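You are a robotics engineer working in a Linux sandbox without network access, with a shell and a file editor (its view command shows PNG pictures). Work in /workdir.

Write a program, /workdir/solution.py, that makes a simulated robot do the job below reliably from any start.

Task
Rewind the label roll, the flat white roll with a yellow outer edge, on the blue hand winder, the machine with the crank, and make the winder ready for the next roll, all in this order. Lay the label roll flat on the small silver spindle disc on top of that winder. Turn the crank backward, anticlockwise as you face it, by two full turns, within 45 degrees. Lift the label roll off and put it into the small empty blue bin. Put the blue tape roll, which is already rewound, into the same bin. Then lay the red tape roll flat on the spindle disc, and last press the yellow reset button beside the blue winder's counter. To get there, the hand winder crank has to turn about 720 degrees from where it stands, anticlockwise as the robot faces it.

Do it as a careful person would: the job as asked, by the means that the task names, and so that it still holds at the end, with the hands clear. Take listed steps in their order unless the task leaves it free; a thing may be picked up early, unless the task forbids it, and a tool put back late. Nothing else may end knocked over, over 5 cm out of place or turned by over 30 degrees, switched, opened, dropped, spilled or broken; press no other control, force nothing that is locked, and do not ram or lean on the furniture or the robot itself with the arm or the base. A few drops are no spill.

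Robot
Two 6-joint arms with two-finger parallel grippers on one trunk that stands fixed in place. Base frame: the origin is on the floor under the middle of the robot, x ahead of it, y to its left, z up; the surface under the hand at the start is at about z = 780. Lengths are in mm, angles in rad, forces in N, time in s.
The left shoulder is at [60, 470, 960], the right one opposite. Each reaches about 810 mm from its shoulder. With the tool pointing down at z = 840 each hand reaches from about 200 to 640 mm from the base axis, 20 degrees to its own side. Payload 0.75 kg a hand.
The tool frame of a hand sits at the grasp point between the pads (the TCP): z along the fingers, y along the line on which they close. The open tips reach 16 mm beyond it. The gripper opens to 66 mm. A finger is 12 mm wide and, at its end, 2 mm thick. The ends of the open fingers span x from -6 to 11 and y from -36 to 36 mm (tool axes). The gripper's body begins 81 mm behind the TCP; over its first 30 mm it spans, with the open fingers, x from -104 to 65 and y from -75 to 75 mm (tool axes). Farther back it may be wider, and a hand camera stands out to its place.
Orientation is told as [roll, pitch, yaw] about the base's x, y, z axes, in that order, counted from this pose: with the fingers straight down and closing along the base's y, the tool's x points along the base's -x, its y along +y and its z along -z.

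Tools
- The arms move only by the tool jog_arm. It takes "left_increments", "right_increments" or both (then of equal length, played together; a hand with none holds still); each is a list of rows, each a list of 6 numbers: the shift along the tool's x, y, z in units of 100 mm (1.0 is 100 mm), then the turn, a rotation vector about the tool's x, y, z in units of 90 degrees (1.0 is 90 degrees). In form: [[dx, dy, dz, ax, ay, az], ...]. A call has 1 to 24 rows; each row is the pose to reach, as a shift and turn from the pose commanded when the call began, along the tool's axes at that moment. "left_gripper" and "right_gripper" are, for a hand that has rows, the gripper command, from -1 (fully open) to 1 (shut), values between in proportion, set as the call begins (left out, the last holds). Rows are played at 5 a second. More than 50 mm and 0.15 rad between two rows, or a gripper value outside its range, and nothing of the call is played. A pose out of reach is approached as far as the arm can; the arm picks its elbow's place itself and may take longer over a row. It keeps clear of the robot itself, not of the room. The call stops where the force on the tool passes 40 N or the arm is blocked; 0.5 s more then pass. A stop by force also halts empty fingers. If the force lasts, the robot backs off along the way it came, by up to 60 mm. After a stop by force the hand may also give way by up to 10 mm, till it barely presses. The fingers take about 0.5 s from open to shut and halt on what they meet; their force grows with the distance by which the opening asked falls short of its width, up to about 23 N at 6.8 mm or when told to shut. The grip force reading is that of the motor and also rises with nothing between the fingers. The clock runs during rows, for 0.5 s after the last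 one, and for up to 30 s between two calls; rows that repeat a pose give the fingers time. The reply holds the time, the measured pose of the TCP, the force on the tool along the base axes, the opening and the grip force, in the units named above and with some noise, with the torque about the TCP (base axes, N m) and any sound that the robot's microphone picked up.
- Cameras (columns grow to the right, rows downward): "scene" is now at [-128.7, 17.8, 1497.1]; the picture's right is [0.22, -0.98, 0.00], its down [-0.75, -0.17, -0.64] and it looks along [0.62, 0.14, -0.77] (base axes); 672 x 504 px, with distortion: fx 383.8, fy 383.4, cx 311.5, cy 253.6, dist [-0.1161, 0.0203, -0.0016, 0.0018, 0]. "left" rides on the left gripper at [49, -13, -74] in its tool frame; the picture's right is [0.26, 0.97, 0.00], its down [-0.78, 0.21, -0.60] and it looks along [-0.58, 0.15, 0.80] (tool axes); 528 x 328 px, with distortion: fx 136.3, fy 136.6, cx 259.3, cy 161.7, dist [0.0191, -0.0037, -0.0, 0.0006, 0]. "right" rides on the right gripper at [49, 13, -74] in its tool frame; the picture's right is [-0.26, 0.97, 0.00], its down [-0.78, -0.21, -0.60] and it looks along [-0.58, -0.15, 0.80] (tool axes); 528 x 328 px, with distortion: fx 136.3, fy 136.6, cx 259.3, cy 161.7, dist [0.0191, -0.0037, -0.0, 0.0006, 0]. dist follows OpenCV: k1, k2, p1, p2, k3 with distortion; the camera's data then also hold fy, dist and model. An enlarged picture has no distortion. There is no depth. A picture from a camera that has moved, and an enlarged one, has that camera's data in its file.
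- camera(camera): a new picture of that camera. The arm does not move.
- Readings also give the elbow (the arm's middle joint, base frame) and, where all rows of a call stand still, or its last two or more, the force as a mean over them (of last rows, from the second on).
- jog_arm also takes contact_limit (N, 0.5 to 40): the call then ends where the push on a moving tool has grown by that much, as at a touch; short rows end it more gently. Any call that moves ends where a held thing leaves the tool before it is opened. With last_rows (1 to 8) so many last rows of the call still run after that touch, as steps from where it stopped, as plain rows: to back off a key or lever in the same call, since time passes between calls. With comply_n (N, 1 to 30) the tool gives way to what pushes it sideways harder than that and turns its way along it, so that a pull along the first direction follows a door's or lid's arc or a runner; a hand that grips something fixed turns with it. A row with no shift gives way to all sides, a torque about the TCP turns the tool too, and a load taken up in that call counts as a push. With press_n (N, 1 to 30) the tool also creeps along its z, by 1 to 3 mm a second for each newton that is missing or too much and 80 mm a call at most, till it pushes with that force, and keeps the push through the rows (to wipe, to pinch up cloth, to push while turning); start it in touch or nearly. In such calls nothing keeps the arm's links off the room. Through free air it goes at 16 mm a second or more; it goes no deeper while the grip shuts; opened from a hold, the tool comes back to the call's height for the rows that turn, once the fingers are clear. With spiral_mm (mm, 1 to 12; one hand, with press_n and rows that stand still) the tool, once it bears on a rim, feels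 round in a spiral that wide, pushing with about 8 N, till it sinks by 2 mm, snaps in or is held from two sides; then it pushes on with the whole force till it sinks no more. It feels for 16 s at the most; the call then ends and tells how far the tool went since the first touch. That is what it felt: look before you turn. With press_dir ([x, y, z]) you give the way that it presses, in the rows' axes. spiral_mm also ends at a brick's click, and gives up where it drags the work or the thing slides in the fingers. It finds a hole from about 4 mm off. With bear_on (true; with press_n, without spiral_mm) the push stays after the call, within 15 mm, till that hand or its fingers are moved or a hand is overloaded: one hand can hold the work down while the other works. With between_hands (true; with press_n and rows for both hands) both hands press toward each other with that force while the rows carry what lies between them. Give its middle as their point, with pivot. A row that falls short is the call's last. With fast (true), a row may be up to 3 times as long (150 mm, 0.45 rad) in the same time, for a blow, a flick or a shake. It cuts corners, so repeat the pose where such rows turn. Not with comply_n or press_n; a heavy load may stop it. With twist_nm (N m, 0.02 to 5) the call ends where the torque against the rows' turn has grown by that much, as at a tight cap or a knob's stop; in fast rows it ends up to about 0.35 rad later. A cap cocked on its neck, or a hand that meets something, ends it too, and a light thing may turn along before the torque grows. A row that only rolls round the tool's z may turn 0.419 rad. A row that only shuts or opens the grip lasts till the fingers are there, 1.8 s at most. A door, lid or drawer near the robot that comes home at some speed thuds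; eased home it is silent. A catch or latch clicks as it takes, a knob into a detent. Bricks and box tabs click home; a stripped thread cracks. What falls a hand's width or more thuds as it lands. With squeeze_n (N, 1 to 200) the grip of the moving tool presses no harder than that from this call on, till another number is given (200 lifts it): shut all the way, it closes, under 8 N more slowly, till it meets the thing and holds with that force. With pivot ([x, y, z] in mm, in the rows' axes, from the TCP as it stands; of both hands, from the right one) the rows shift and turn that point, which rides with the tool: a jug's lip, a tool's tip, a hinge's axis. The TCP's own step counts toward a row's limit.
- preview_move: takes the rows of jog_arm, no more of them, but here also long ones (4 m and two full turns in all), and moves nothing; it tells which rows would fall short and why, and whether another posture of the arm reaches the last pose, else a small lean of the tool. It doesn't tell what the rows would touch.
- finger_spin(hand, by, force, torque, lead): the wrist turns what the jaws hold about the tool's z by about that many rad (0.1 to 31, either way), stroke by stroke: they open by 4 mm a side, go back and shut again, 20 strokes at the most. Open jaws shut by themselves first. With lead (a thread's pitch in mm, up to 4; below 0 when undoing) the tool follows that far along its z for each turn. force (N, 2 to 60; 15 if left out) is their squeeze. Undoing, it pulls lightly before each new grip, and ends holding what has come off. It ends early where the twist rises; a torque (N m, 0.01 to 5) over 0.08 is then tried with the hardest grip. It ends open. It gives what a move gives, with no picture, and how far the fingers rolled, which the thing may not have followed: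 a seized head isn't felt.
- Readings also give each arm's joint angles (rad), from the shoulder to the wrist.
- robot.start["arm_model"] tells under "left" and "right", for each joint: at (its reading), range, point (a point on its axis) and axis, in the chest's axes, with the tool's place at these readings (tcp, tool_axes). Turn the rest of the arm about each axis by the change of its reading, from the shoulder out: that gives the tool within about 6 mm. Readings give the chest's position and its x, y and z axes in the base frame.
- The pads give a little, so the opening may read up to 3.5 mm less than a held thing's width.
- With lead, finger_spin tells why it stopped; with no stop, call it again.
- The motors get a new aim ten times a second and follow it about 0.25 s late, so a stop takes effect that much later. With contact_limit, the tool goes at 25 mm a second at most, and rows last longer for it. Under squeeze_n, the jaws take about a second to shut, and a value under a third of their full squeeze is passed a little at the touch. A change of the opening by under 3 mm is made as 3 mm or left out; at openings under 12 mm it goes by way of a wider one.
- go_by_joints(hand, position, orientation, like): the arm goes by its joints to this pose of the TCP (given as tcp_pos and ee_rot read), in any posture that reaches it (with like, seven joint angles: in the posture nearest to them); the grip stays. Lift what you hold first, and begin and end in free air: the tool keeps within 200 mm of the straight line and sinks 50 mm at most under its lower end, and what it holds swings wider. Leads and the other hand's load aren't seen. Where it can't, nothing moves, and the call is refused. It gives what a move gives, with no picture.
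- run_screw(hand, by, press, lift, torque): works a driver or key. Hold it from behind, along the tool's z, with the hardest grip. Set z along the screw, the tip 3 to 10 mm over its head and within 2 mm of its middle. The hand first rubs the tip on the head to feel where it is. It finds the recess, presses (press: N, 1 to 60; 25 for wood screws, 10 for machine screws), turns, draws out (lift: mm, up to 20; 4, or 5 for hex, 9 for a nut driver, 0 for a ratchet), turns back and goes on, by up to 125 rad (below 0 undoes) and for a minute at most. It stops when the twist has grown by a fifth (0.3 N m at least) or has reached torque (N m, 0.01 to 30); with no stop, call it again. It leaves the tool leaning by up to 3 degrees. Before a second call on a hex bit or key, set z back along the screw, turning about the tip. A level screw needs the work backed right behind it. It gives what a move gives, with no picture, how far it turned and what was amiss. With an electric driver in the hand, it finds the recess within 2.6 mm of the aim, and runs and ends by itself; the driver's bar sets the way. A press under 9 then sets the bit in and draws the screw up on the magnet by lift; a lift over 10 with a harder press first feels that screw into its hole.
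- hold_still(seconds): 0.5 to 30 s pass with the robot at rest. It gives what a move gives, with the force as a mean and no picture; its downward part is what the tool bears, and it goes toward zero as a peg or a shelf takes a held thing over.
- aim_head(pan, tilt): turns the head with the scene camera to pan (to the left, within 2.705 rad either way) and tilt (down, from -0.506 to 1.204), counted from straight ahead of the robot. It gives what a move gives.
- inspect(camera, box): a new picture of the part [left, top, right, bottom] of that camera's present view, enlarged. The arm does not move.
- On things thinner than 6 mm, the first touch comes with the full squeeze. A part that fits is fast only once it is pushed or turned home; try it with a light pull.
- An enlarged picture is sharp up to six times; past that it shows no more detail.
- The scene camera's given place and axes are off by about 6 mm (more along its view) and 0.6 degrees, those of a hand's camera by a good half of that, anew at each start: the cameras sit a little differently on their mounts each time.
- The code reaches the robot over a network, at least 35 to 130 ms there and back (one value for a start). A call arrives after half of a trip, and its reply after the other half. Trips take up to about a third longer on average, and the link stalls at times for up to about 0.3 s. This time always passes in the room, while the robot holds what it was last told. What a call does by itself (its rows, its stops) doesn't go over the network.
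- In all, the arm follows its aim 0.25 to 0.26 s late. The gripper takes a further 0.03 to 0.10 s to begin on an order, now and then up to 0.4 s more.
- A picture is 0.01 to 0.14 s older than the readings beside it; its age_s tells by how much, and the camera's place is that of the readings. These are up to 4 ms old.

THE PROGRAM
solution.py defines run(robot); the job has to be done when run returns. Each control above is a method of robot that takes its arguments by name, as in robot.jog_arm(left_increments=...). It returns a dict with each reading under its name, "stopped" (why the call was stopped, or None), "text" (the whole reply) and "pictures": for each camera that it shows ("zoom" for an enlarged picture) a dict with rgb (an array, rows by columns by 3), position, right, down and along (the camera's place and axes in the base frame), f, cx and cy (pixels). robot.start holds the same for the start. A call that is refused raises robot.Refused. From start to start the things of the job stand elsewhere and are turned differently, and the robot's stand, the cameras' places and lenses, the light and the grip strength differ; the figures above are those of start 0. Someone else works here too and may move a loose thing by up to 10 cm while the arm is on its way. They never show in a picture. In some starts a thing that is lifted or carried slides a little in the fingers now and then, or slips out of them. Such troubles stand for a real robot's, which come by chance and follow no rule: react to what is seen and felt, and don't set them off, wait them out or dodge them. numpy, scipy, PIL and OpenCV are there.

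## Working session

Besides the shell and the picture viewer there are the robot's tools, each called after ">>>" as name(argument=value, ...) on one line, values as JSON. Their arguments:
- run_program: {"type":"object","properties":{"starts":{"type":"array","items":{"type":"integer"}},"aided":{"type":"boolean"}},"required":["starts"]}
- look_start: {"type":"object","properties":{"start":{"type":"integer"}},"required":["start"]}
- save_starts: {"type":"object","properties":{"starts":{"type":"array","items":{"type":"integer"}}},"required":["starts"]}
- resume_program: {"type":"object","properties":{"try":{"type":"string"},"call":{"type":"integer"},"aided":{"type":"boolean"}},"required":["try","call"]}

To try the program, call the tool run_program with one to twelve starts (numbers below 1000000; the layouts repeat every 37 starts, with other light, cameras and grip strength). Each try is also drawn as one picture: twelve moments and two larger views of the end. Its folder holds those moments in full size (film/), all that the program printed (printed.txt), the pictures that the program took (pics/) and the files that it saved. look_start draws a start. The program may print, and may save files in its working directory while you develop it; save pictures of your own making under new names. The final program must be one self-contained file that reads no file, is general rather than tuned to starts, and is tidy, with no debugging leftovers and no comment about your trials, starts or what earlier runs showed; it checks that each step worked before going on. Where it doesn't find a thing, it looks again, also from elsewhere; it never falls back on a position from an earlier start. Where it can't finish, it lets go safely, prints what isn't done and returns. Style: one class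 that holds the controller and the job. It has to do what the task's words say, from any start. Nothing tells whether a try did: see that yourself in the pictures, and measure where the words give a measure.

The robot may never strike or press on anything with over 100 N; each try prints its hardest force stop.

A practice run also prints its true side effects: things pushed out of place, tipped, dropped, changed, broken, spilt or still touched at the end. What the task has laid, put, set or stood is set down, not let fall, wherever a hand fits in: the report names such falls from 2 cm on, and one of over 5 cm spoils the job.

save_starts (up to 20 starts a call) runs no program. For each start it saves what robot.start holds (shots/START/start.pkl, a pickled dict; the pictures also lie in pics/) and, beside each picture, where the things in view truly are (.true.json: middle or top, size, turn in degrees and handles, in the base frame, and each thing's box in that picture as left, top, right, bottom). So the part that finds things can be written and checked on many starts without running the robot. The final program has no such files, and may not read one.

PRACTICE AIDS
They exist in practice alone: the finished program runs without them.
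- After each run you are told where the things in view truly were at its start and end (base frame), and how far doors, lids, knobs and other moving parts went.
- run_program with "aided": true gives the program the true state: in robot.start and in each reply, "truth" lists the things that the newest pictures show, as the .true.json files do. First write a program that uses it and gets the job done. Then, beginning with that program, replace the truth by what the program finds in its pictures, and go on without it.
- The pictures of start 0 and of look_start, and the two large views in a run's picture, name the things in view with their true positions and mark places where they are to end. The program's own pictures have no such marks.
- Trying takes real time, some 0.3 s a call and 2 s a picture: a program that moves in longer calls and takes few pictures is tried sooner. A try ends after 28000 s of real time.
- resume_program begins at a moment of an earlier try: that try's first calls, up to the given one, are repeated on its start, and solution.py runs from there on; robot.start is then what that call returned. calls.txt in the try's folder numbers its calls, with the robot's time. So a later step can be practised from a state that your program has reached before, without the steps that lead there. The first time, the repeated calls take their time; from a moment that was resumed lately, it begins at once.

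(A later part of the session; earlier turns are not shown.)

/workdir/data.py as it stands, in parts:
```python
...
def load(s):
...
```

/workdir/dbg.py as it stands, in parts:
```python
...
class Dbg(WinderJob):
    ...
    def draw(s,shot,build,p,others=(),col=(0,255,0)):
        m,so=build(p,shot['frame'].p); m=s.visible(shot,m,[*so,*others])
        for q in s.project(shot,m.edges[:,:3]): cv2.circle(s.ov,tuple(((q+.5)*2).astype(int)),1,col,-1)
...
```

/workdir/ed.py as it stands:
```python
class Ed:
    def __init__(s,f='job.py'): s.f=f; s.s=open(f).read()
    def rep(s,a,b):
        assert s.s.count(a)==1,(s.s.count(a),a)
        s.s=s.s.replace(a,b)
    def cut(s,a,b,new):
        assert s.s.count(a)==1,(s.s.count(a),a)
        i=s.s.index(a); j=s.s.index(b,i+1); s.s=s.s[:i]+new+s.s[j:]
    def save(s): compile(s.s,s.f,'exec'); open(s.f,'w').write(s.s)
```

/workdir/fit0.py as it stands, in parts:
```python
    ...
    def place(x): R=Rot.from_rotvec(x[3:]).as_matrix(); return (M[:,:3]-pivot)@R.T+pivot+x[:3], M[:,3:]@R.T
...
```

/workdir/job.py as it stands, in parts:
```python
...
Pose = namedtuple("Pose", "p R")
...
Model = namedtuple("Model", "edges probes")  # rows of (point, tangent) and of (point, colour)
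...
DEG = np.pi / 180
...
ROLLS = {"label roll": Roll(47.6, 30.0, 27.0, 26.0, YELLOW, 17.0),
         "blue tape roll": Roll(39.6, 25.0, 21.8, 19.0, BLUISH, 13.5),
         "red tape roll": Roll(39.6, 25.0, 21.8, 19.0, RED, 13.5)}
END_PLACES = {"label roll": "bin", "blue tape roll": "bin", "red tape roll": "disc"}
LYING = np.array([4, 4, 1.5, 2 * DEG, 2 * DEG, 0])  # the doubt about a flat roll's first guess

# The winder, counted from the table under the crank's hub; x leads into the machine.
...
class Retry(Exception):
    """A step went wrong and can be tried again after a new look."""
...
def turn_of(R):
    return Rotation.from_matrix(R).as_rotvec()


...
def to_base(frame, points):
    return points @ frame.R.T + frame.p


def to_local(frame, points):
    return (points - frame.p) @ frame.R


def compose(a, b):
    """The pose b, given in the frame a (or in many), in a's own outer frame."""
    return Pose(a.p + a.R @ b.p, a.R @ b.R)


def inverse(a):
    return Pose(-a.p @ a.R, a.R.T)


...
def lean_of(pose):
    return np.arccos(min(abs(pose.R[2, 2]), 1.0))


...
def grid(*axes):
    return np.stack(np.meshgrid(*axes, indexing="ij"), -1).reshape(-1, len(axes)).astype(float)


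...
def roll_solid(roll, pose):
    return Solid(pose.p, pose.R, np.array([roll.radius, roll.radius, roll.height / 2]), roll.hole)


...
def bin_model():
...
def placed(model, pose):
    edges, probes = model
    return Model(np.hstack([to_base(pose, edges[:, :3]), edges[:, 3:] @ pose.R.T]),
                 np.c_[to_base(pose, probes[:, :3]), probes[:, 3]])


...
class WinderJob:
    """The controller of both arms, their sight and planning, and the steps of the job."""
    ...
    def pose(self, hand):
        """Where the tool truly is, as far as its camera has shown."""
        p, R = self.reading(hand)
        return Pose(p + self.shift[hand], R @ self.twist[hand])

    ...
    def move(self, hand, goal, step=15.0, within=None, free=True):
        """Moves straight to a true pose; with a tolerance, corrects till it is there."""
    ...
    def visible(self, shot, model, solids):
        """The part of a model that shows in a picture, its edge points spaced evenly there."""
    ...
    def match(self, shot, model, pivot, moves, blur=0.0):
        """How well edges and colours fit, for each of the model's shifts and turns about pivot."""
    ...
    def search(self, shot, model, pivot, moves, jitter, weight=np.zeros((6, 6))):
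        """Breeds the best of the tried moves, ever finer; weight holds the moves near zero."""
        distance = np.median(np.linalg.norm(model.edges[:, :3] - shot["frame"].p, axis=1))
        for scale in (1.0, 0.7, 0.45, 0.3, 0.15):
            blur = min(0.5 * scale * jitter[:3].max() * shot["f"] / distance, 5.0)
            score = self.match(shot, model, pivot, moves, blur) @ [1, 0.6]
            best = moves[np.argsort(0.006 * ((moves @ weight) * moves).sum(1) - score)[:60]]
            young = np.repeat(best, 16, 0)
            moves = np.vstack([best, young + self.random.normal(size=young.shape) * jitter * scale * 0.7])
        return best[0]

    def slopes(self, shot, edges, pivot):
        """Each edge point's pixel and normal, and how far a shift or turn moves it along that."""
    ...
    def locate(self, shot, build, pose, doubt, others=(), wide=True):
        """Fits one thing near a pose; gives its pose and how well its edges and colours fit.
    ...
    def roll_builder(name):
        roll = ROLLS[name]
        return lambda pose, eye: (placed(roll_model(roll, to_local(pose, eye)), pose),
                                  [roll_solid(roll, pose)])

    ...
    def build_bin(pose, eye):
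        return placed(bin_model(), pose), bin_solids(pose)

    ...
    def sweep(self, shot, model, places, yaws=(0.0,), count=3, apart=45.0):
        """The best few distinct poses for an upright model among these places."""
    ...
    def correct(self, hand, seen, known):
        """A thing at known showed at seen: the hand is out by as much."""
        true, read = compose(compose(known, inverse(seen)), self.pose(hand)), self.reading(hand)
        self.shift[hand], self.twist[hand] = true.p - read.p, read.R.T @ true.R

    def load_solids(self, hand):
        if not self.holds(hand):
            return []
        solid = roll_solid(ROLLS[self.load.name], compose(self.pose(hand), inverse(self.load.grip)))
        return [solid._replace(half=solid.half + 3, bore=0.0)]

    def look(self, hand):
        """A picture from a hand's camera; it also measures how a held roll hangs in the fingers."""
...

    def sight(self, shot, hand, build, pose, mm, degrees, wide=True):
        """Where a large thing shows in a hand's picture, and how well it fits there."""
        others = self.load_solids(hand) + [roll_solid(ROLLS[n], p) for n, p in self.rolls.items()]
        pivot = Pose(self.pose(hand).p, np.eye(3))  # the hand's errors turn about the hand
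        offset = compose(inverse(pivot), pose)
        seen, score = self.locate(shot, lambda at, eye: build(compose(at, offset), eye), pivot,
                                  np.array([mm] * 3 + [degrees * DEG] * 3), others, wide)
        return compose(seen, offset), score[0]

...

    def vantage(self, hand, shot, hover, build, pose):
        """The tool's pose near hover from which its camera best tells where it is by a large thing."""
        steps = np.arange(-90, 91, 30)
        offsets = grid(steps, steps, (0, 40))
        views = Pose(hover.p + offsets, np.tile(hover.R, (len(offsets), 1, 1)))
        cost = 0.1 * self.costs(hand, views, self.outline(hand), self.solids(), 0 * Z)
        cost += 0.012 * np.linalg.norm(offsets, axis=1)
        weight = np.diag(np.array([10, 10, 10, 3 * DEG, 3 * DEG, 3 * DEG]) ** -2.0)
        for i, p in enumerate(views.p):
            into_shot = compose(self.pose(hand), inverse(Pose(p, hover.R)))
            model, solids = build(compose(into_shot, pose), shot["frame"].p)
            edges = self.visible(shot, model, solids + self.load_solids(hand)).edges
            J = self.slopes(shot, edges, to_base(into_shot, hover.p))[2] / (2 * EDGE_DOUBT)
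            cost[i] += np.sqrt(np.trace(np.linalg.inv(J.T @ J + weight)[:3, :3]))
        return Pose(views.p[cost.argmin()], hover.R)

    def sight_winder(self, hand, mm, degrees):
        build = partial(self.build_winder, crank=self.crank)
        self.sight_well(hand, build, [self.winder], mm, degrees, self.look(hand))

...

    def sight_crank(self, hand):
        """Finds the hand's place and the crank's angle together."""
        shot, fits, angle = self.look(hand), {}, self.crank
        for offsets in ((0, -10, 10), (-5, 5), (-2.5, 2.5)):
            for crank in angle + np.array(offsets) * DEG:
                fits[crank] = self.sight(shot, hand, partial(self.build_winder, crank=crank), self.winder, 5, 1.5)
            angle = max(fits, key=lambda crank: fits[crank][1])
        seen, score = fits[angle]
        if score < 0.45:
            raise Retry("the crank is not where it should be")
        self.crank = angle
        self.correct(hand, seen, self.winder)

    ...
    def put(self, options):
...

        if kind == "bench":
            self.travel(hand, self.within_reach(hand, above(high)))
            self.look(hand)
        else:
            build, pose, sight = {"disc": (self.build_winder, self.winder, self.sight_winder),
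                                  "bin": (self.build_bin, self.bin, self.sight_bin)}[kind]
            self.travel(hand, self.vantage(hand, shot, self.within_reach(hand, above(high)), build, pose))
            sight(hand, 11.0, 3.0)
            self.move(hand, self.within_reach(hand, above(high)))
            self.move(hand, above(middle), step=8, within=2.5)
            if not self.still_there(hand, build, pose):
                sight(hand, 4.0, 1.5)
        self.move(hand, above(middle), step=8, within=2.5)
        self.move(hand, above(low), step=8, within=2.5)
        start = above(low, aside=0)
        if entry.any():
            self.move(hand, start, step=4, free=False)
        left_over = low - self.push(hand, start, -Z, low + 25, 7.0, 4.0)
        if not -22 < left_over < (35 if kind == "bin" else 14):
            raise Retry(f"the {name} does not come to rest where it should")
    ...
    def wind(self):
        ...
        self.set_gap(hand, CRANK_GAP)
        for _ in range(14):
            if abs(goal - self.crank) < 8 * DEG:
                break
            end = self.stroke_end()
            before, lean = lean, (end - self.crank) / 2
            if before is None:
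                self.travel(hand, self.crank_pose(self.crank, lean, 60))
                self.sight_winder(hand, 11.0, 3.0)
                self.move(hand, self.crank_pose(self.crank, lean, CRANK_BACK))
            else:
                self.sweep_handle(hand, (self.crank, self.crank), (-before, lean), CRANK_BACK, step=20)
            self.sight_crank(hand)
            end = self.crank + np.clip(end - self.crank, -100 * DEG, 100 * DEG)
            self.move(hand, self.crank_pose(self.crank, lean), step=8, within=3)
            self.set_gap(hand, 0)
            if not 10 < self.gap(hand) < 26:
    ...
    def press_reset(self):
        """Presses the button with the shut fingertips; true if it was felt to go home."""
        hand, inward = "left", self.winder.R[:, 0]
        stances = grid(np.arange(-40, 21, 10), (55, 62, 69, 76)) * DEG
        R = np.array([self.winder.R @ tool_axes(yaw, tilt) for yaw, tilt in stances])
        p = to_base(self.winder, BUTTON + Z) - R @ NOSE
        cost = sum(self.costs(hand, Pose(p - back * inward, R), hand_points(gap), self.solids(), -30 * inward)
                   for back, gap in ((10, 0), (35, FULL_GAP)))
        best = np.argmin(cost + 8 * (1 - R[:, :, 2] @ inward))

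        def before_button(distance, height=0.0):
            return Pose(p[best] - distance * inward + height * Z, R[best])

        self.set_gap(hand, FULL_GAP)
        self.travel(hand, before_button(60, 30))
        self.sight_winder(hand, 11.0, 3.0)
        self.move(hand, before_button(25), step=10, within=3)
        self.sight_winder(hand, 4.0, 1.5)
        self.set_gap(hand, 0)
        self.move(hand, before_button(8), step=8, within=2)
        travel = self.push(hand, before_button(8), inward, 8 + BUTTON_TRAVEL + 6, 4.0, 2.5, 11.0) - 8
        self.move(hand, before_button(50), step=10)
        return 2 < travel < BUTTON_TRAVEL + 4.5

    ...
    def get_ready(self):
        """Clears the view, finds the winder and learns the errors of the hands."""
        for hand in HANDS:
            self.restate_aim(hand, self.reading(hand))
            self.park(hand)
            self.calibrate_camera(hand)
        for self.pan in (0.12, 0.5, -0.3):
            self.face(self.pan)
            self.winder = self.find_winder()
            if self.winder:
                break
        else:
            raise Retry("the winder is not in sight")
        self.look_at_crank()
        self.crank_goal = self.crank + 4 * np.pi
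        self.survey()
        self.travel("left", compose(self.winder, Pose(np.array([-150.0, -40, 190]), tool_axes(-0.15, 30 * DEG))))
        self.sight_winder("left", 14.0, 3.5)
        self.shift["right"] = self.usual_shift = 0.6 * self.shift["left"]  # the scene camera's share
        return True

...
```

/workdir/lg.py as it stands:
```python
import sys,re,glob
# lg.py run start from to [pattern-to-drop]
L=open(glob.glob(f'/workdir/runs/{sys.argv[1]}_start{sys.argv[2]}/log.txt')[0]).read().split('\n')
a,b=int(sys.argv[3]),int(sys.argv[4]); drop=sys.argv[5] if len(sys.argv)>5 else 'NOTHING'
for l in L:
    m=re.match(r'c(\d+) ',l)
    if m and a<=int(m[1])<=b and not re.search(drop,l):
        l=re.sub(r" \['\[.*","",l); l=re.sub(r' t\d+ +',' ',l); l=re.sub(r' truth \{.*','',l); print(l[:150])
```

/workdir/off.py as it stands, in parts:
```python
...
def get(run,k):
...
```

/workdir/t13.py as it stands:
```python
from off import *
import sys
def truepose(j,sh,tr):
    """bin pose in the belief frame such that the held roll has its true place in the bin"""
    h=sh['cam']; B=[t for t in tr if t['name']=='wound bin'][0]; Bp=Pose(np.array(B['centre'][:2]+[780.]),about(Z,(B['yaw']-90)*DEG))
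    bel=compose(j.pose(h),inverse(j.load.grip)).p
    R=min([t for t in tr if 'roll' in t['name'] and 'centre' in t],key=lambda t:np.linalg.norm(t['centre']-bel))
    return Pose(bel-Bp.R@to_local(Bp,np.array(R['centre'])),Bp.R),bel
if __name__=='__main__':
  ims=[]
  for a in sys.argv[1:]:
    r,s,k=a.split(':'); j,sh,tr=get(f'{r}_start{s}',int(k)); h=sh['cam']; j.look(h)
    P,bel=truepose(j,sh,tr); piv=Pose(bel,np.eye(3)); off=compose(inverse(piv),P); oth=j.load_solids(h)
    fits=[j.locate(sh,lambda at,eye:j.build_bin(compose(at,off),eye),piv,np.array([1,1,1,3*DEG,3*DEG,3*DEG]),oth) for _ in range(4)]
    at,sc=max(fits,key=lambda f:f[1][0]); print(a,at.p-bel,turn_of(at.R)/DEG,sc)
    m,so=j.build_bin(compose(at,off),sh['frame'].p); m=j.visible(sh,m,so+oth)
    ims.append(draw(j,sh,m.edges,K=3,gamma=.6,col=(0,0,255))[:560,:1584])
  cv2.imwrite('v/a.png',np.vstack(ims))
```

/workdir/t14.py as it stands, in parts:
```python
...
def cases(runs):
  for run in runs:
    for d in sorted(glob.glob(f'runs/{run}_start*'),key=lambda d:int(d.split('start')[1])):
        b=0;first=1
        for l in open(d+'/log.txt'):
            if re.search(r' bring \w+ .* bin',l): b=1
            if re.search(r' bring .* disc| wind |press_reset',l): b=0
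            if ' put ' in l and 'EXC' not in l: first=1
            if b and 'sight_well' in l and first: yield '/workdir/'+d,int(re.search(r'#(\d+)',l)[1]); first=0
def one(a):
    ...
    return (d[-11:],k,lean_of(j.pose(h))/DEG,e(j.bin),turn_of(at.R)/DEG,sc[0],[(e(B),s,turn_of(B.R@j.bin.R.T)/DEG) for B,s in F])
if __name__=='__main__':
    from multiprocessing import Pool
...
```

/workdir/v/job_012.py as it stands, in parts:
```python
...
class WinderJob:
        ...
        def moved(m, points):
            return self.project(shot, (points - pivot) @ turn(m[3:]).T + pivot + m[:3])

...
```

```bash
cd /workdir && cat > /tmp/e.py <<'E'
import sys; sys.path.insert(0,'/workdir')
from ed import Ed
e=Ed('/workdir/job.py')
e.cut('''    def sight(self, shot''','''    def vantage(self''','''    def sight(self, shot, hand, build, pose, doubt, wide=True):
        """Where a large thing shows in a hand's picture, and how well it fits there."""
        others = self.load_solids(hand) + [roll_solid(ROLLS[n], p) for n, p in self.rolls.items()]
        pivot = Pose(self.pose(hand).p, np.eye(3))  # the hand's errors turn about the hand
        offset = compose(inverse(pivot), pose)
        seen, score = self.locate(shot, lambda at, eye: build(compose(at, offset), eye), pivot,
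                                  doubt, others, wide)
        return compose(seen, offset), score[0]

    def surprise(self, hand, seen, known, doubt):
        """The hand's error that would explain a sighting, in parts of the doubt."""
        error, p = compose(known, inverse(seen)), self.pose(hand).p
        return np.r_[to_base(error, p) - p, turn_of(error.R)] / doubt

    def sight_well(self, hand, shot, build, known, doubt, rivals=()):
        """Corrects a hand by a large thing at a known place, unless that has been moved."""
        def merit(fit):
            squares = self.surprise(hand, fit[0], known, doubt) ** 2
            return fit[1] - PRIOR * (min(squares[:2].sum(), 16) + squares[2:].sum())

        starts = [(known, k * doubt) for k in (0.7, 1, 1, 1.6)] + [(rival, doubt) for rival in rivals]
        seen, score = max((self.sight(shot, hand, build, *start) for start in starts), key=merit)
        if score < 0.4 or np.abs(self.surprise(hand, seen, known, doubt)).max() > 4.5:
            raise Retry(f"the {hand} camera does not show what it should")
        self.correct(hand, seen, known)

    def still_there(self, hand, build, pose):
        """Whether a large thing shows where it just has; if so it trims the hand's place."""
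        seen, score = self.sight(self.look(hand), hand, build, pose, NEAR / 2, wide=False)
        if score > 0.35:
            self.correct(hand, seen, pose)
        return score > 0.35

''')
e.cut('''    def sight_winder(self''','''    def sight_crank(self''','''    def sight_winder(self, hand, doubt):
        build = partial(self.build_winder, crank=self.crank)
        self.sight_well(hand, self.look(hand), build, self.winder, doubt)

    def sight_bin(self, hand, doubt):
        """The bin may have been moved, so rival places for it are tried too."""
        shot, steps = self.look(hand), np.arange(-110, 111, 7)
        model = bin_model()
        rim = placed(Model(model.edges[model.edges[:, 2] > 38], model.probes[:0]), self.bin._replace(p=0))
        rivals = self.sweep(shot, rim, self.bin.p + grid(steps, steps, [0]), np.arange(-24, 25, 6) * DEG, 3, 25)
        self.sight_well(hand, shot, self.build_bin, self.bin, doubt, [Pose(p, R @ self.bin.R) for p, R in rivals])

''')
e.rep("self.winder, 5, 1.5)","self.winder, NEAR)")
e.rep("sight(hand, 11.0, 3.0)\n            self.move(hand, self.within","sight(hand, FAR)\n            self.move(hand, self.within")
e.rep("                sight(hand, 4.0, 1.5)","                sight(hand, FAR)")
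e.s=e.s.replace("sight_winder(hand, 11.0, 3.0)","sight_winder(hand, FAR)").replace("sight_winder(hand, 4.0, 1.5)","sight_winder(hand, NEAR)").replace('sight_winder("left", 14.0, 3.5)','sight_winder("left", 1.7 * FAR)')
e.rep("np.argsort(0.006 * (","np.argsort(PRIOR * (")
e.rep("np.diag(np.array([10, 10, 10, 3 * DEG, 3 * DEG, 3 * DEG]) ** -2.0)","np.diag((1.5 * FAR) ** -2.0)")
e.rep('''LYING = np.array([4, 4, 1.5, 2 * DEG, 2 * DEG, 0])  # the doubt about a flat roll's first guess
''','''
# Doubts about a pose, as shifts along and turns about x, y and z.
LYING = np.array([4, 4, 1.5, 2 * DEG, 2 * DEG, 0])  # the first guess at a flat roll
FAR = np.array([7, 7, 4, 2.5 * DEG, 2.5 * DEG, 2.5 * DEG])  # a hand that has come a long way
NEAR = np.array([4, 4, 3, 1.5 * DEG, 1.5 * DEG, 1.5 * DEG])  # a hand that has just looked
PRIOR = 0.006  # what it takes off a fit's score to be out by the doubt
''')
e.save()
E
python3 /tmp/e.py; cat > t15.py <<'E'
from t14 import *
import job
def one(a):
    (d,k),var=a; j,sh,tr=get(d,k); h=sh['cam']; j.look(h); j.look=lambda h:sh
    for n,v in var.items(): setattr(job,n,v)
    P,bel=truepose(j,sh,tr); true=to_local(P,bel)
    try: j.sight_bin(h,job.FAR)
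    except Retry: return np.full(3,np.nan)
    return to_local(j.bin,compose(j.pose(h),inverse(j.load.grip)).p)-true
if __name__=='__main__':
    from multiprocessing import Pool
    C=list(cases(['012','013'])); C=[c for c in C if (c[0][-6:],c[1]) not in(('start7',42),('tart10',36))]
    for var in eval(sys.argv[1]):
        E=np.array(Pool(2).map(one,[(c,var) for c in C])); n=np.linalg.norm(E,axis=1)
        print(var,'nan',np.isnan(n).sum(),'rms',np.sqrt(np.nanmean(E**2,0)).round(1),'mean',np.nanmean(E,0).round(1),' '.join(f"{C[i][0].split('runs/')[1].replace('_start',':')}:{C[i][1]}{E[i].round().astype(int)}" for i in np.argsort(-np.nan_to_num(n))[:6]),flush=True)
E
time python3 t15.py "[dict(EDGE_DOUBT=2.5),dict(EDGE_DOUBT=5),dict(EDGE_DOUBT=1.2)]"
```

```text
{'EDGE_DOUBT': 2.5} nan 0 rms [4.  2.7 2.2] mean [-0.8 -0.2  1.1] 012:4:31[-17   1   4] 013:10:40[  0 -10   6] 012:36:48[11  3  0] 012:9:42[-6  5  4] 012:26:41[ 8 -2  2] 012:27:60[ 6 -4  4]
{'EDGE_DOUBT': 5} nan 0 rms [4.3 2.4 2.2] mean [-0.2 -0.2  1.2] 012:4:31[-17   1   4] 012:26:34[10 -6  2] 013:10:40[ -1 -10   6] 012:36:48[11  2  1] 012:26:31[ 9 -1  2] 012:26:41[ 8 -2  3]
{'EDGE_DOUBT': 1.2} nan 0 rms [3.9 2.8 2.4] mean [-0.9 -0.4  0.9] 012:4:31[-18   2   4] 013:10:40[  0 -10   6] 012:26:41[10 -4  2] 012:26:31[ 8 -5  4] 012:36:48[ 8  4 -3] 012:9:42[-5  5  4]
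real	2m43.859s
user	4m36.228s
sys	0m40.942s
```

```bash
cd /workdir && grep -h "calibrate" runs/013_start10/log.txt; python3 - <<'E'
from t13 import *
ims=[]
for k in (32,40):
    j,sh,tr=get('013_start10',k); h=sh['cam']; print(sh['f'],sh['fy'],sh['cx'],sh['cy'],sh['dist'])
    tool=j.pose(h); P=compose(tool,inverse(j.load.grip)); b=j.roll_builder(j.load.name); F=[]
    for it in range(4):
        P,sc=j.locate(sh,b,P,np.array([4,4,4,7*DEG,7*DEG,0])); g=compose(inverse(P),tool); print(k,sc,g.p,lean_of(g)/DEG)
    m,so=b(P,sh['frame'].p); m=j.visible(sh,m,so); im=draw(j,sh,m.edges,K=3,gamma=1,col=(0,0,255))
    j.load=j.load._replace(grip=g); oth=j.load_solids(h); j.look=lambda h:sh; j.sight_bin(h,FAR)
    Pt,bel=truepose(j,sh,tr); print(to_local(j.bin,bel)-to_local(Pt,bel))
    sh2=dict(sh,frame=compose(j.pose(h),compose(inverse(tool),sh['frame'])))
    m,so=j.build_bin(j.bin,sh2['frame'].p); m=j.visible(sh2,m,so+j.load_solids(h)); im=draw(j,sh2,m.edges,K=3,im=im,col=(0,255,0))
    ims.append(im[:560])
cv2.imwrite('v/a.png',np.vstack(ims))
E
```

```text
c5 t5  calibrate_camera #1 [-7.1 -1.0 2.4] [0.89 1.00]
c10 t10  calibrate_camera #2 [0.3 -1.2 4.7] [0.85 1.00]
136.3 136.6 259.3 161.7 [ 0.02 -0.   -0.    0.    0.  ]
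32 [0.77 0.86] [ 1.17 38.52 14.53] 36.98637932550072
32 [0.77 0.86] [ 1.15 38.53 14.61] 37.025972845419744
32 [0.77 0.86] [ 1.15 38.54 14.57] 36.996163844163114
32 [0.77 0.86] [ 1.14 38.53 14.59] 36.99077075774392
[-0.42  1.6   2.17]
136.3 136.6 259.3 161.7 [ 0.02 -0.   -0.    0.    0.  ]
40 [0.71 0.8 ] [-2.37 37.64 17.63] 46.73345261162099
40 [0.71 0.77] [-2.96 38.1  18.32] 47.108754159015135
40 [0.71 0.79] [-2.59 37.77 18.13] 46.47220870637645
40 [0.71 0.81] [-2.14 37.49 17.23] 46.405063067544965
[ 0.81  0.89 -0.07]
```

View /workdir/v/a.png

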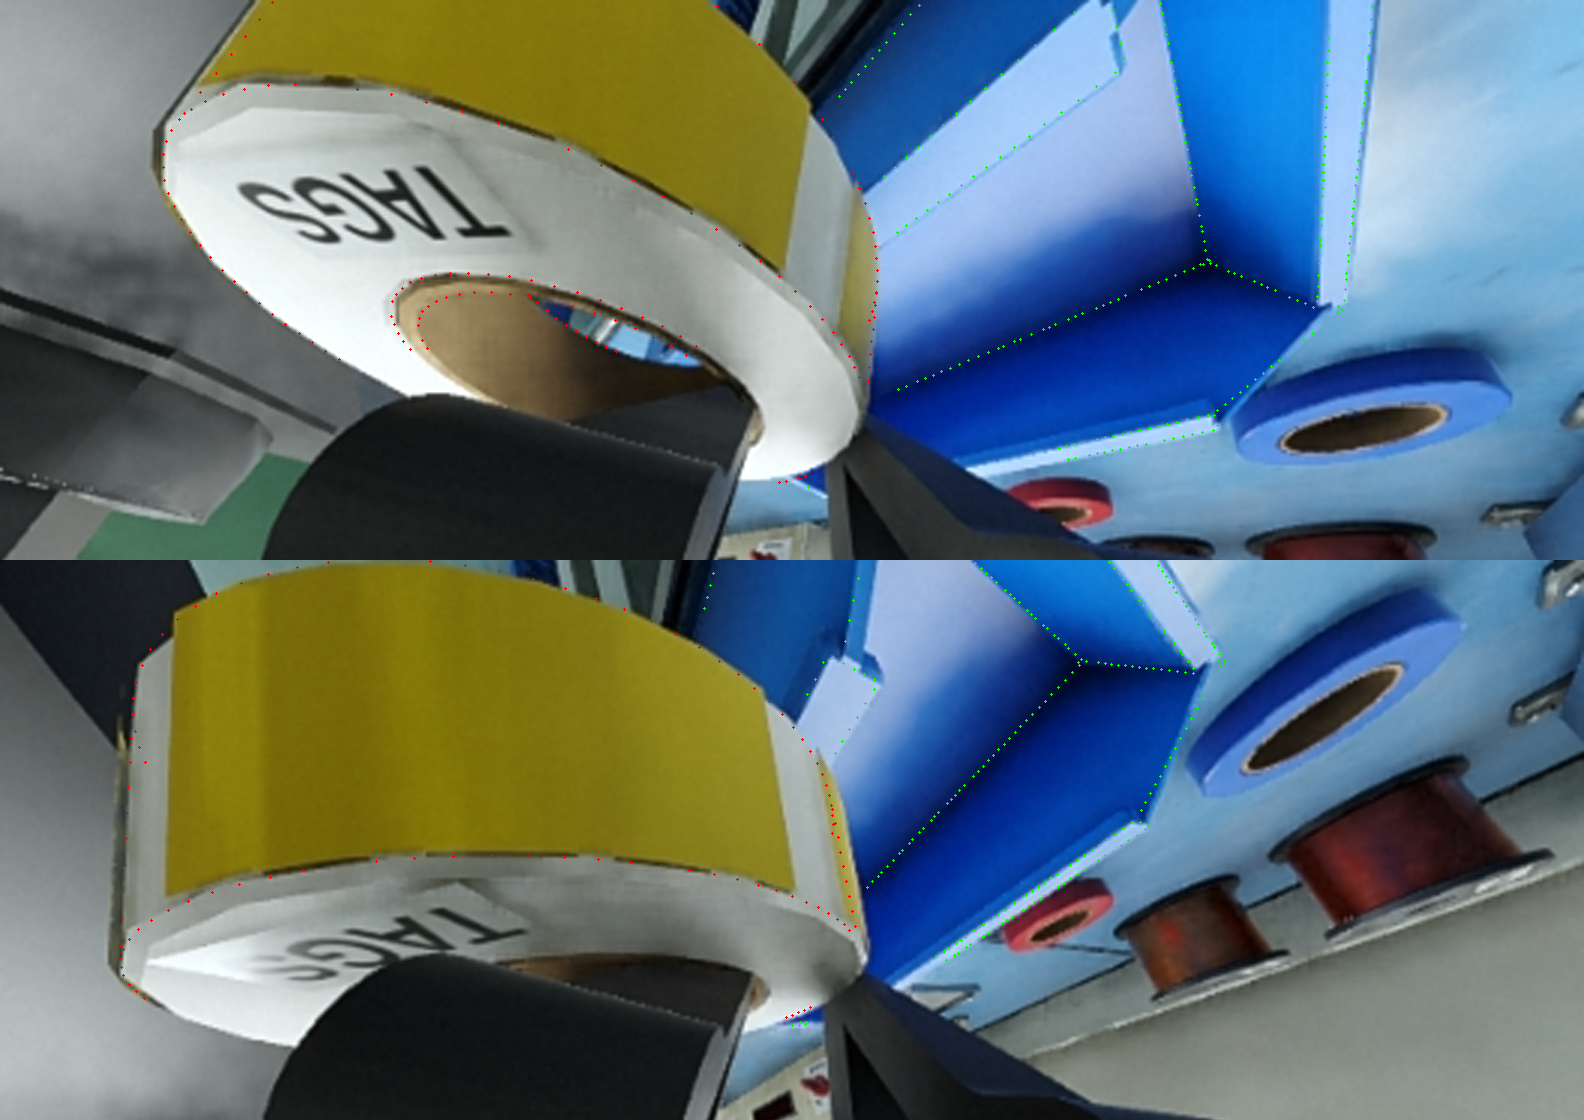

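```bash
cd /workdir && cat > t16.py <<'E'
from t14 import *
import job,time
def mk(scales,keep,kids,de,F=0.7,jit=0.7):
    def search(self, shot, model, pivot, moves, jitter, weight=np.zeros((6, 6))):
        distance = np.median(np.linalg.norm(model.edges[:, :3] - shot["frame"].p, axis=1))
        for scale in scales:
            blur = min(0.5 * scale * jitter[:3].max() * shot["f"] / distance, 5.0)
            score = self.match(shot, model, pivot, moves, blur) @ [1, 0.6]
            best = moves[np.argsort(PRIOR * ((moves @ weight) * moves).sum(1) - score)[:keep]]
            young = np.repeat(best, kids, 0); n=len(young)
            a,b=self.random.integers(keep,size=(2,n))
            noise=self.random.normal(size=young.shape) * jitter * scale * jit
            if de=='half': noise[::2]=(F*(best[a]-best[b])+0.15*noise)[::2]
            if de=='metric':
                J=self.slopes(shot,model.edges,pivot)[2]; n2=(J*J)[:,:3].sum(1)[:,None]; J=J/np.sqrt(n2/np.median(n2)).clip(1)
                C=np.linalg.inv(J.T@J/len(J)/(1.2*max(blur,.7))**2+np.diag((2*jitter*scale**.5)**-2.))
                noise[::2]=self.random.multivariate_normal(np.zeros(6),C,n)[::2]
            moves = np.vstack([best, young + noise])
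        return best[0]
    return search
S5=(1.0,0.7,0.45,0.3,0.15); S7=(1.0,0.75,0.55,0.4,0.3,0.22,0.15)
V={'old':mk(S5,60,16,None),'de':mk(S5,60,16,'half'),'de7':mk(S7,50,14,'half'),'metric':mk(S5,60,16,'metric'),'metric7':mk(S7,50,14,'metric')}
def one(a):
    (d,k),v=a; j,sh,tr=get(d,k); h=sh['cam']; j.look(h); WinderJob.search=V[v]
    P,bel=truepose(j,sh,tr); true=to_local(P,bel); o=[]
    for _ in range(4):
        B,s=j.sight(sh,h,j.build_bin,j.bin,FAR); o.append([s,np.linalg.norm(to_local(B,bel)-true)])
    WinderJob.search=V['old']; return o
if __name__=='__main__':
    from multiprocessing import Pool
    C=list(cases(['012','013']))
    for v in sys.argv[1:]:
        t=time.time(); R=np.array(Pool(2).map(one,[(c,v) for c in C])); b=R[np.arange(len(R)),R[...,0].argmax(1)]
        print(v,'mean score',R[...,0].mean().round(4),'best',b[:,0].mean().round(4),'err',R[...,1].mean().round(2),b[:,1].mean().round(2),'n>8',(R[...,1]>8).sum()/4,(b[:,1]>8).sum(),f'{time.time()-t:.0f}s',flush=True)
E
python3 t16.py old de de7 metric metric7
```

```text
old mean score 0.6676 best 0.6745 err 5.23 5.16 n>8 12.25 12 36s
de mean score 0.6703 best 0.6803 err 5.0 5.0 n>8 11.5 11 36s
de7 mean score 0.6687 best 0.679 err 5.06 4.87 n>8 11.0 9 36s
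metric mean score 0.6668 best 0.6818 err 5.3 5.04 n>8 12.5 12 34s
metric7 mean score 0.6705 best 0.6805 err 5.23 5.42 n>8 11.75 13 34s
```

```bash
cd /workdir && python3 lg.py 013 5 173 197 'find_roll|find_bin|destin|bring|load' | cut -c1-135; echo; python3 lg.py 013 17 166 176 'find_roll|find_bin|destin|bring|load' | cut -c1-135; python3 - <<'E'
from t13 import *
for s,ks in((5,(32,33)),(17,(32,33)),(18,(32,33)),(18,(38,39))):
  for k in ks:
    j,sh,tr=get(f'013_start{s}',k); h=sh['cam']; j.look(h); P,bel=truepose(j,sh,tr); t=j.pose(h)
    print(s,k,'true',to_local(P,bel).round(),'bel',to_local(j.bin,bel).round(),'tcp',to_local(j.bin,t.p).round(),'toolz',(j.bin.R.T@t.R[:,2]).round(2))
E
```

```text
c174 travel l [282 -158 901] err [0.0 2.4 0.3] tilt 51 q [-1.26 0.70 1.29 0.41 0.30 -0.60] r518 trim [0 -6 -3 -10 2 10]
c175 corr l [-5.9 2.9 1.0] [-2.5 0.6 -1.6] shift [-10.5 3.5 2.3] tw [1.6 -2.4 1.8]
c175 sight_well #32 [0.67 0.64 0.66 0.24 -0.01 0.48]
c176 move l [312 -217 903] err [0.6 1.6 -1.6] 0.4d n 1 F [-10 31 -0]
c180 move l [312 -217 892] err [0.1 0.2 0.2] 0.1d n 4 F [3 -9 -4]
c181 corr l [1.8 -0.4 -0.1] [-0.4 0.2 0.1] shift [-8.6 3.1 2.2] tw [1.7 -2.5 1.5]
c181 still_there #33 [0.47]
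c183 move l [313 -217 891] err [-0.9 -1.1 -1.9] 0.3d n 2 F [8 -29 -2]
c187 put #33 EXC Retry('the left hand does not get where it should')
c187 withdraw 
c188 move l [317 -218 891] err [-6.7 1.7 -22.8] 2.5d n 1 F [1 -3 -9]
c190 travel l [430 384 884] err [2.1 0.7 4.9] tilt 46 q [-0.30 0.00 2.44 1.98 0.16 -2.19] r263 trim [-1 -1 2 15 2 -10]
c191 put 
c194 travel l [496 98 860] err [0.8 3.1 -1.8] tilt 37 q [-0.78 0.60 1.51 0.51 0.53 -0.87] r480 trim [-2 -1 -4 3 6 1]
c196 move l [495 99 845] err [-0.4 -0.1 -1.9] 0.3d n 1 F [2 -3 4]
c197 move l [495 99 828] err [1.1 0.4 0.3] 0.1d n 1 F [0 -1 4]

c167 travel l [260 -80 905] err [-0.7 -1.4 6.3] tilt 20 q [-1.19 0.61 1.21 -0.09 0.95 0.21] r529 trim [1 -7 -1 -0 0 -0]
c168 corr l [-11.7 9.0 1.2] [-2.4 0.0 0.4] shift [-14.2 4.7 2.6] tw [0.6 -1.6 1.3]
c168 sight_well #32 [0.79 0.79 0.78 0.78 0.63 0.36]
c169 move l [352 -80 903] err [1.3 1.6 1.0] 0.2d n 1 F [-17 29 -5]
c170 move l [352 -80 892] err [-1.3 -0.9 -0.6] 0.3d n 1 F [-1 3 4]
c171 corr l [-0.0 -0.7 -0.0] [0.1 -0.0 0.0] shift [-14.2 4.0 2.5] tw [0.5 -1.5 1.3]
c171 still_there #33 [0.64]
c172 REPLY jog_arm [] stopped in row 1 (left hand): the force on the tool passed its limit at 40 N (th
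c172 put #33 EXC Retry('stopped in row 1 (left hand): the force on the tool passed its limit at 40 N (the readings are from after the s
c172 withdraw 
c173 travel l [427 384 883] err [0.9 -3.0 6.8] tilt 30 q [-0.28 0.03 2.26 0.26 0.35 -0.44] r312 trim [-1 10 -3 22 8 -16]
c174 put 
c175 vantage #35 [-90 0 0]
c176 travel l [260 -78 902] err [1.1 0.4 5.9] tilt 20 q [-1.20 0.67 1.11 -0.01 1.03 0.17] r544 trim [1 16 -5 8 9 -4]
5 32 true [ 22.  41. 108.] bel [ 23.  35. 107.] tcp [  3.  66. 121.] toolz [-0.69 -0.36 -0.63]
5 33 true [-40.   4.  99.] bel [-38.   6.  97.] tcp [-58.  36. 112.] toolz [-0.69 -0.36 -0.62]
17 32 true [ 66. -18. 118.] bel [ 53. -10. 119.] tcp [ 89.  -4. 131.] toolz [-0.03  0.35 -0.94]
17 33 true [-36.  -2.  97.] bel [-37.  -5.  99.] tcp [ -1.   2. 112.] toolz [-0.05  0.32 -0.95]
18 32 true [-40.  17. 110.] bel [-38.  13. 113.] tcp [-77.   3. 123.] toolz [ 0.02 -0.46 -0.89]
18 33 true [-35.   7. 101.] bel [-38.   6. 101.] tcp [-77.  -4. 112.] toolz [ 0.02 -0.46 -0.89]
18 38 true [114.  14. 107.] bel [111.  15. 105.] tcp [107.  48. 121.] toolz [ 0.42  0.04 -0.9 ]
18 39 true [50. -9. 89.] bel [ 51. -12.  90.] tcp [ 46.  22. 108.] toolz [ 0.46  0.06 -0.89]
```

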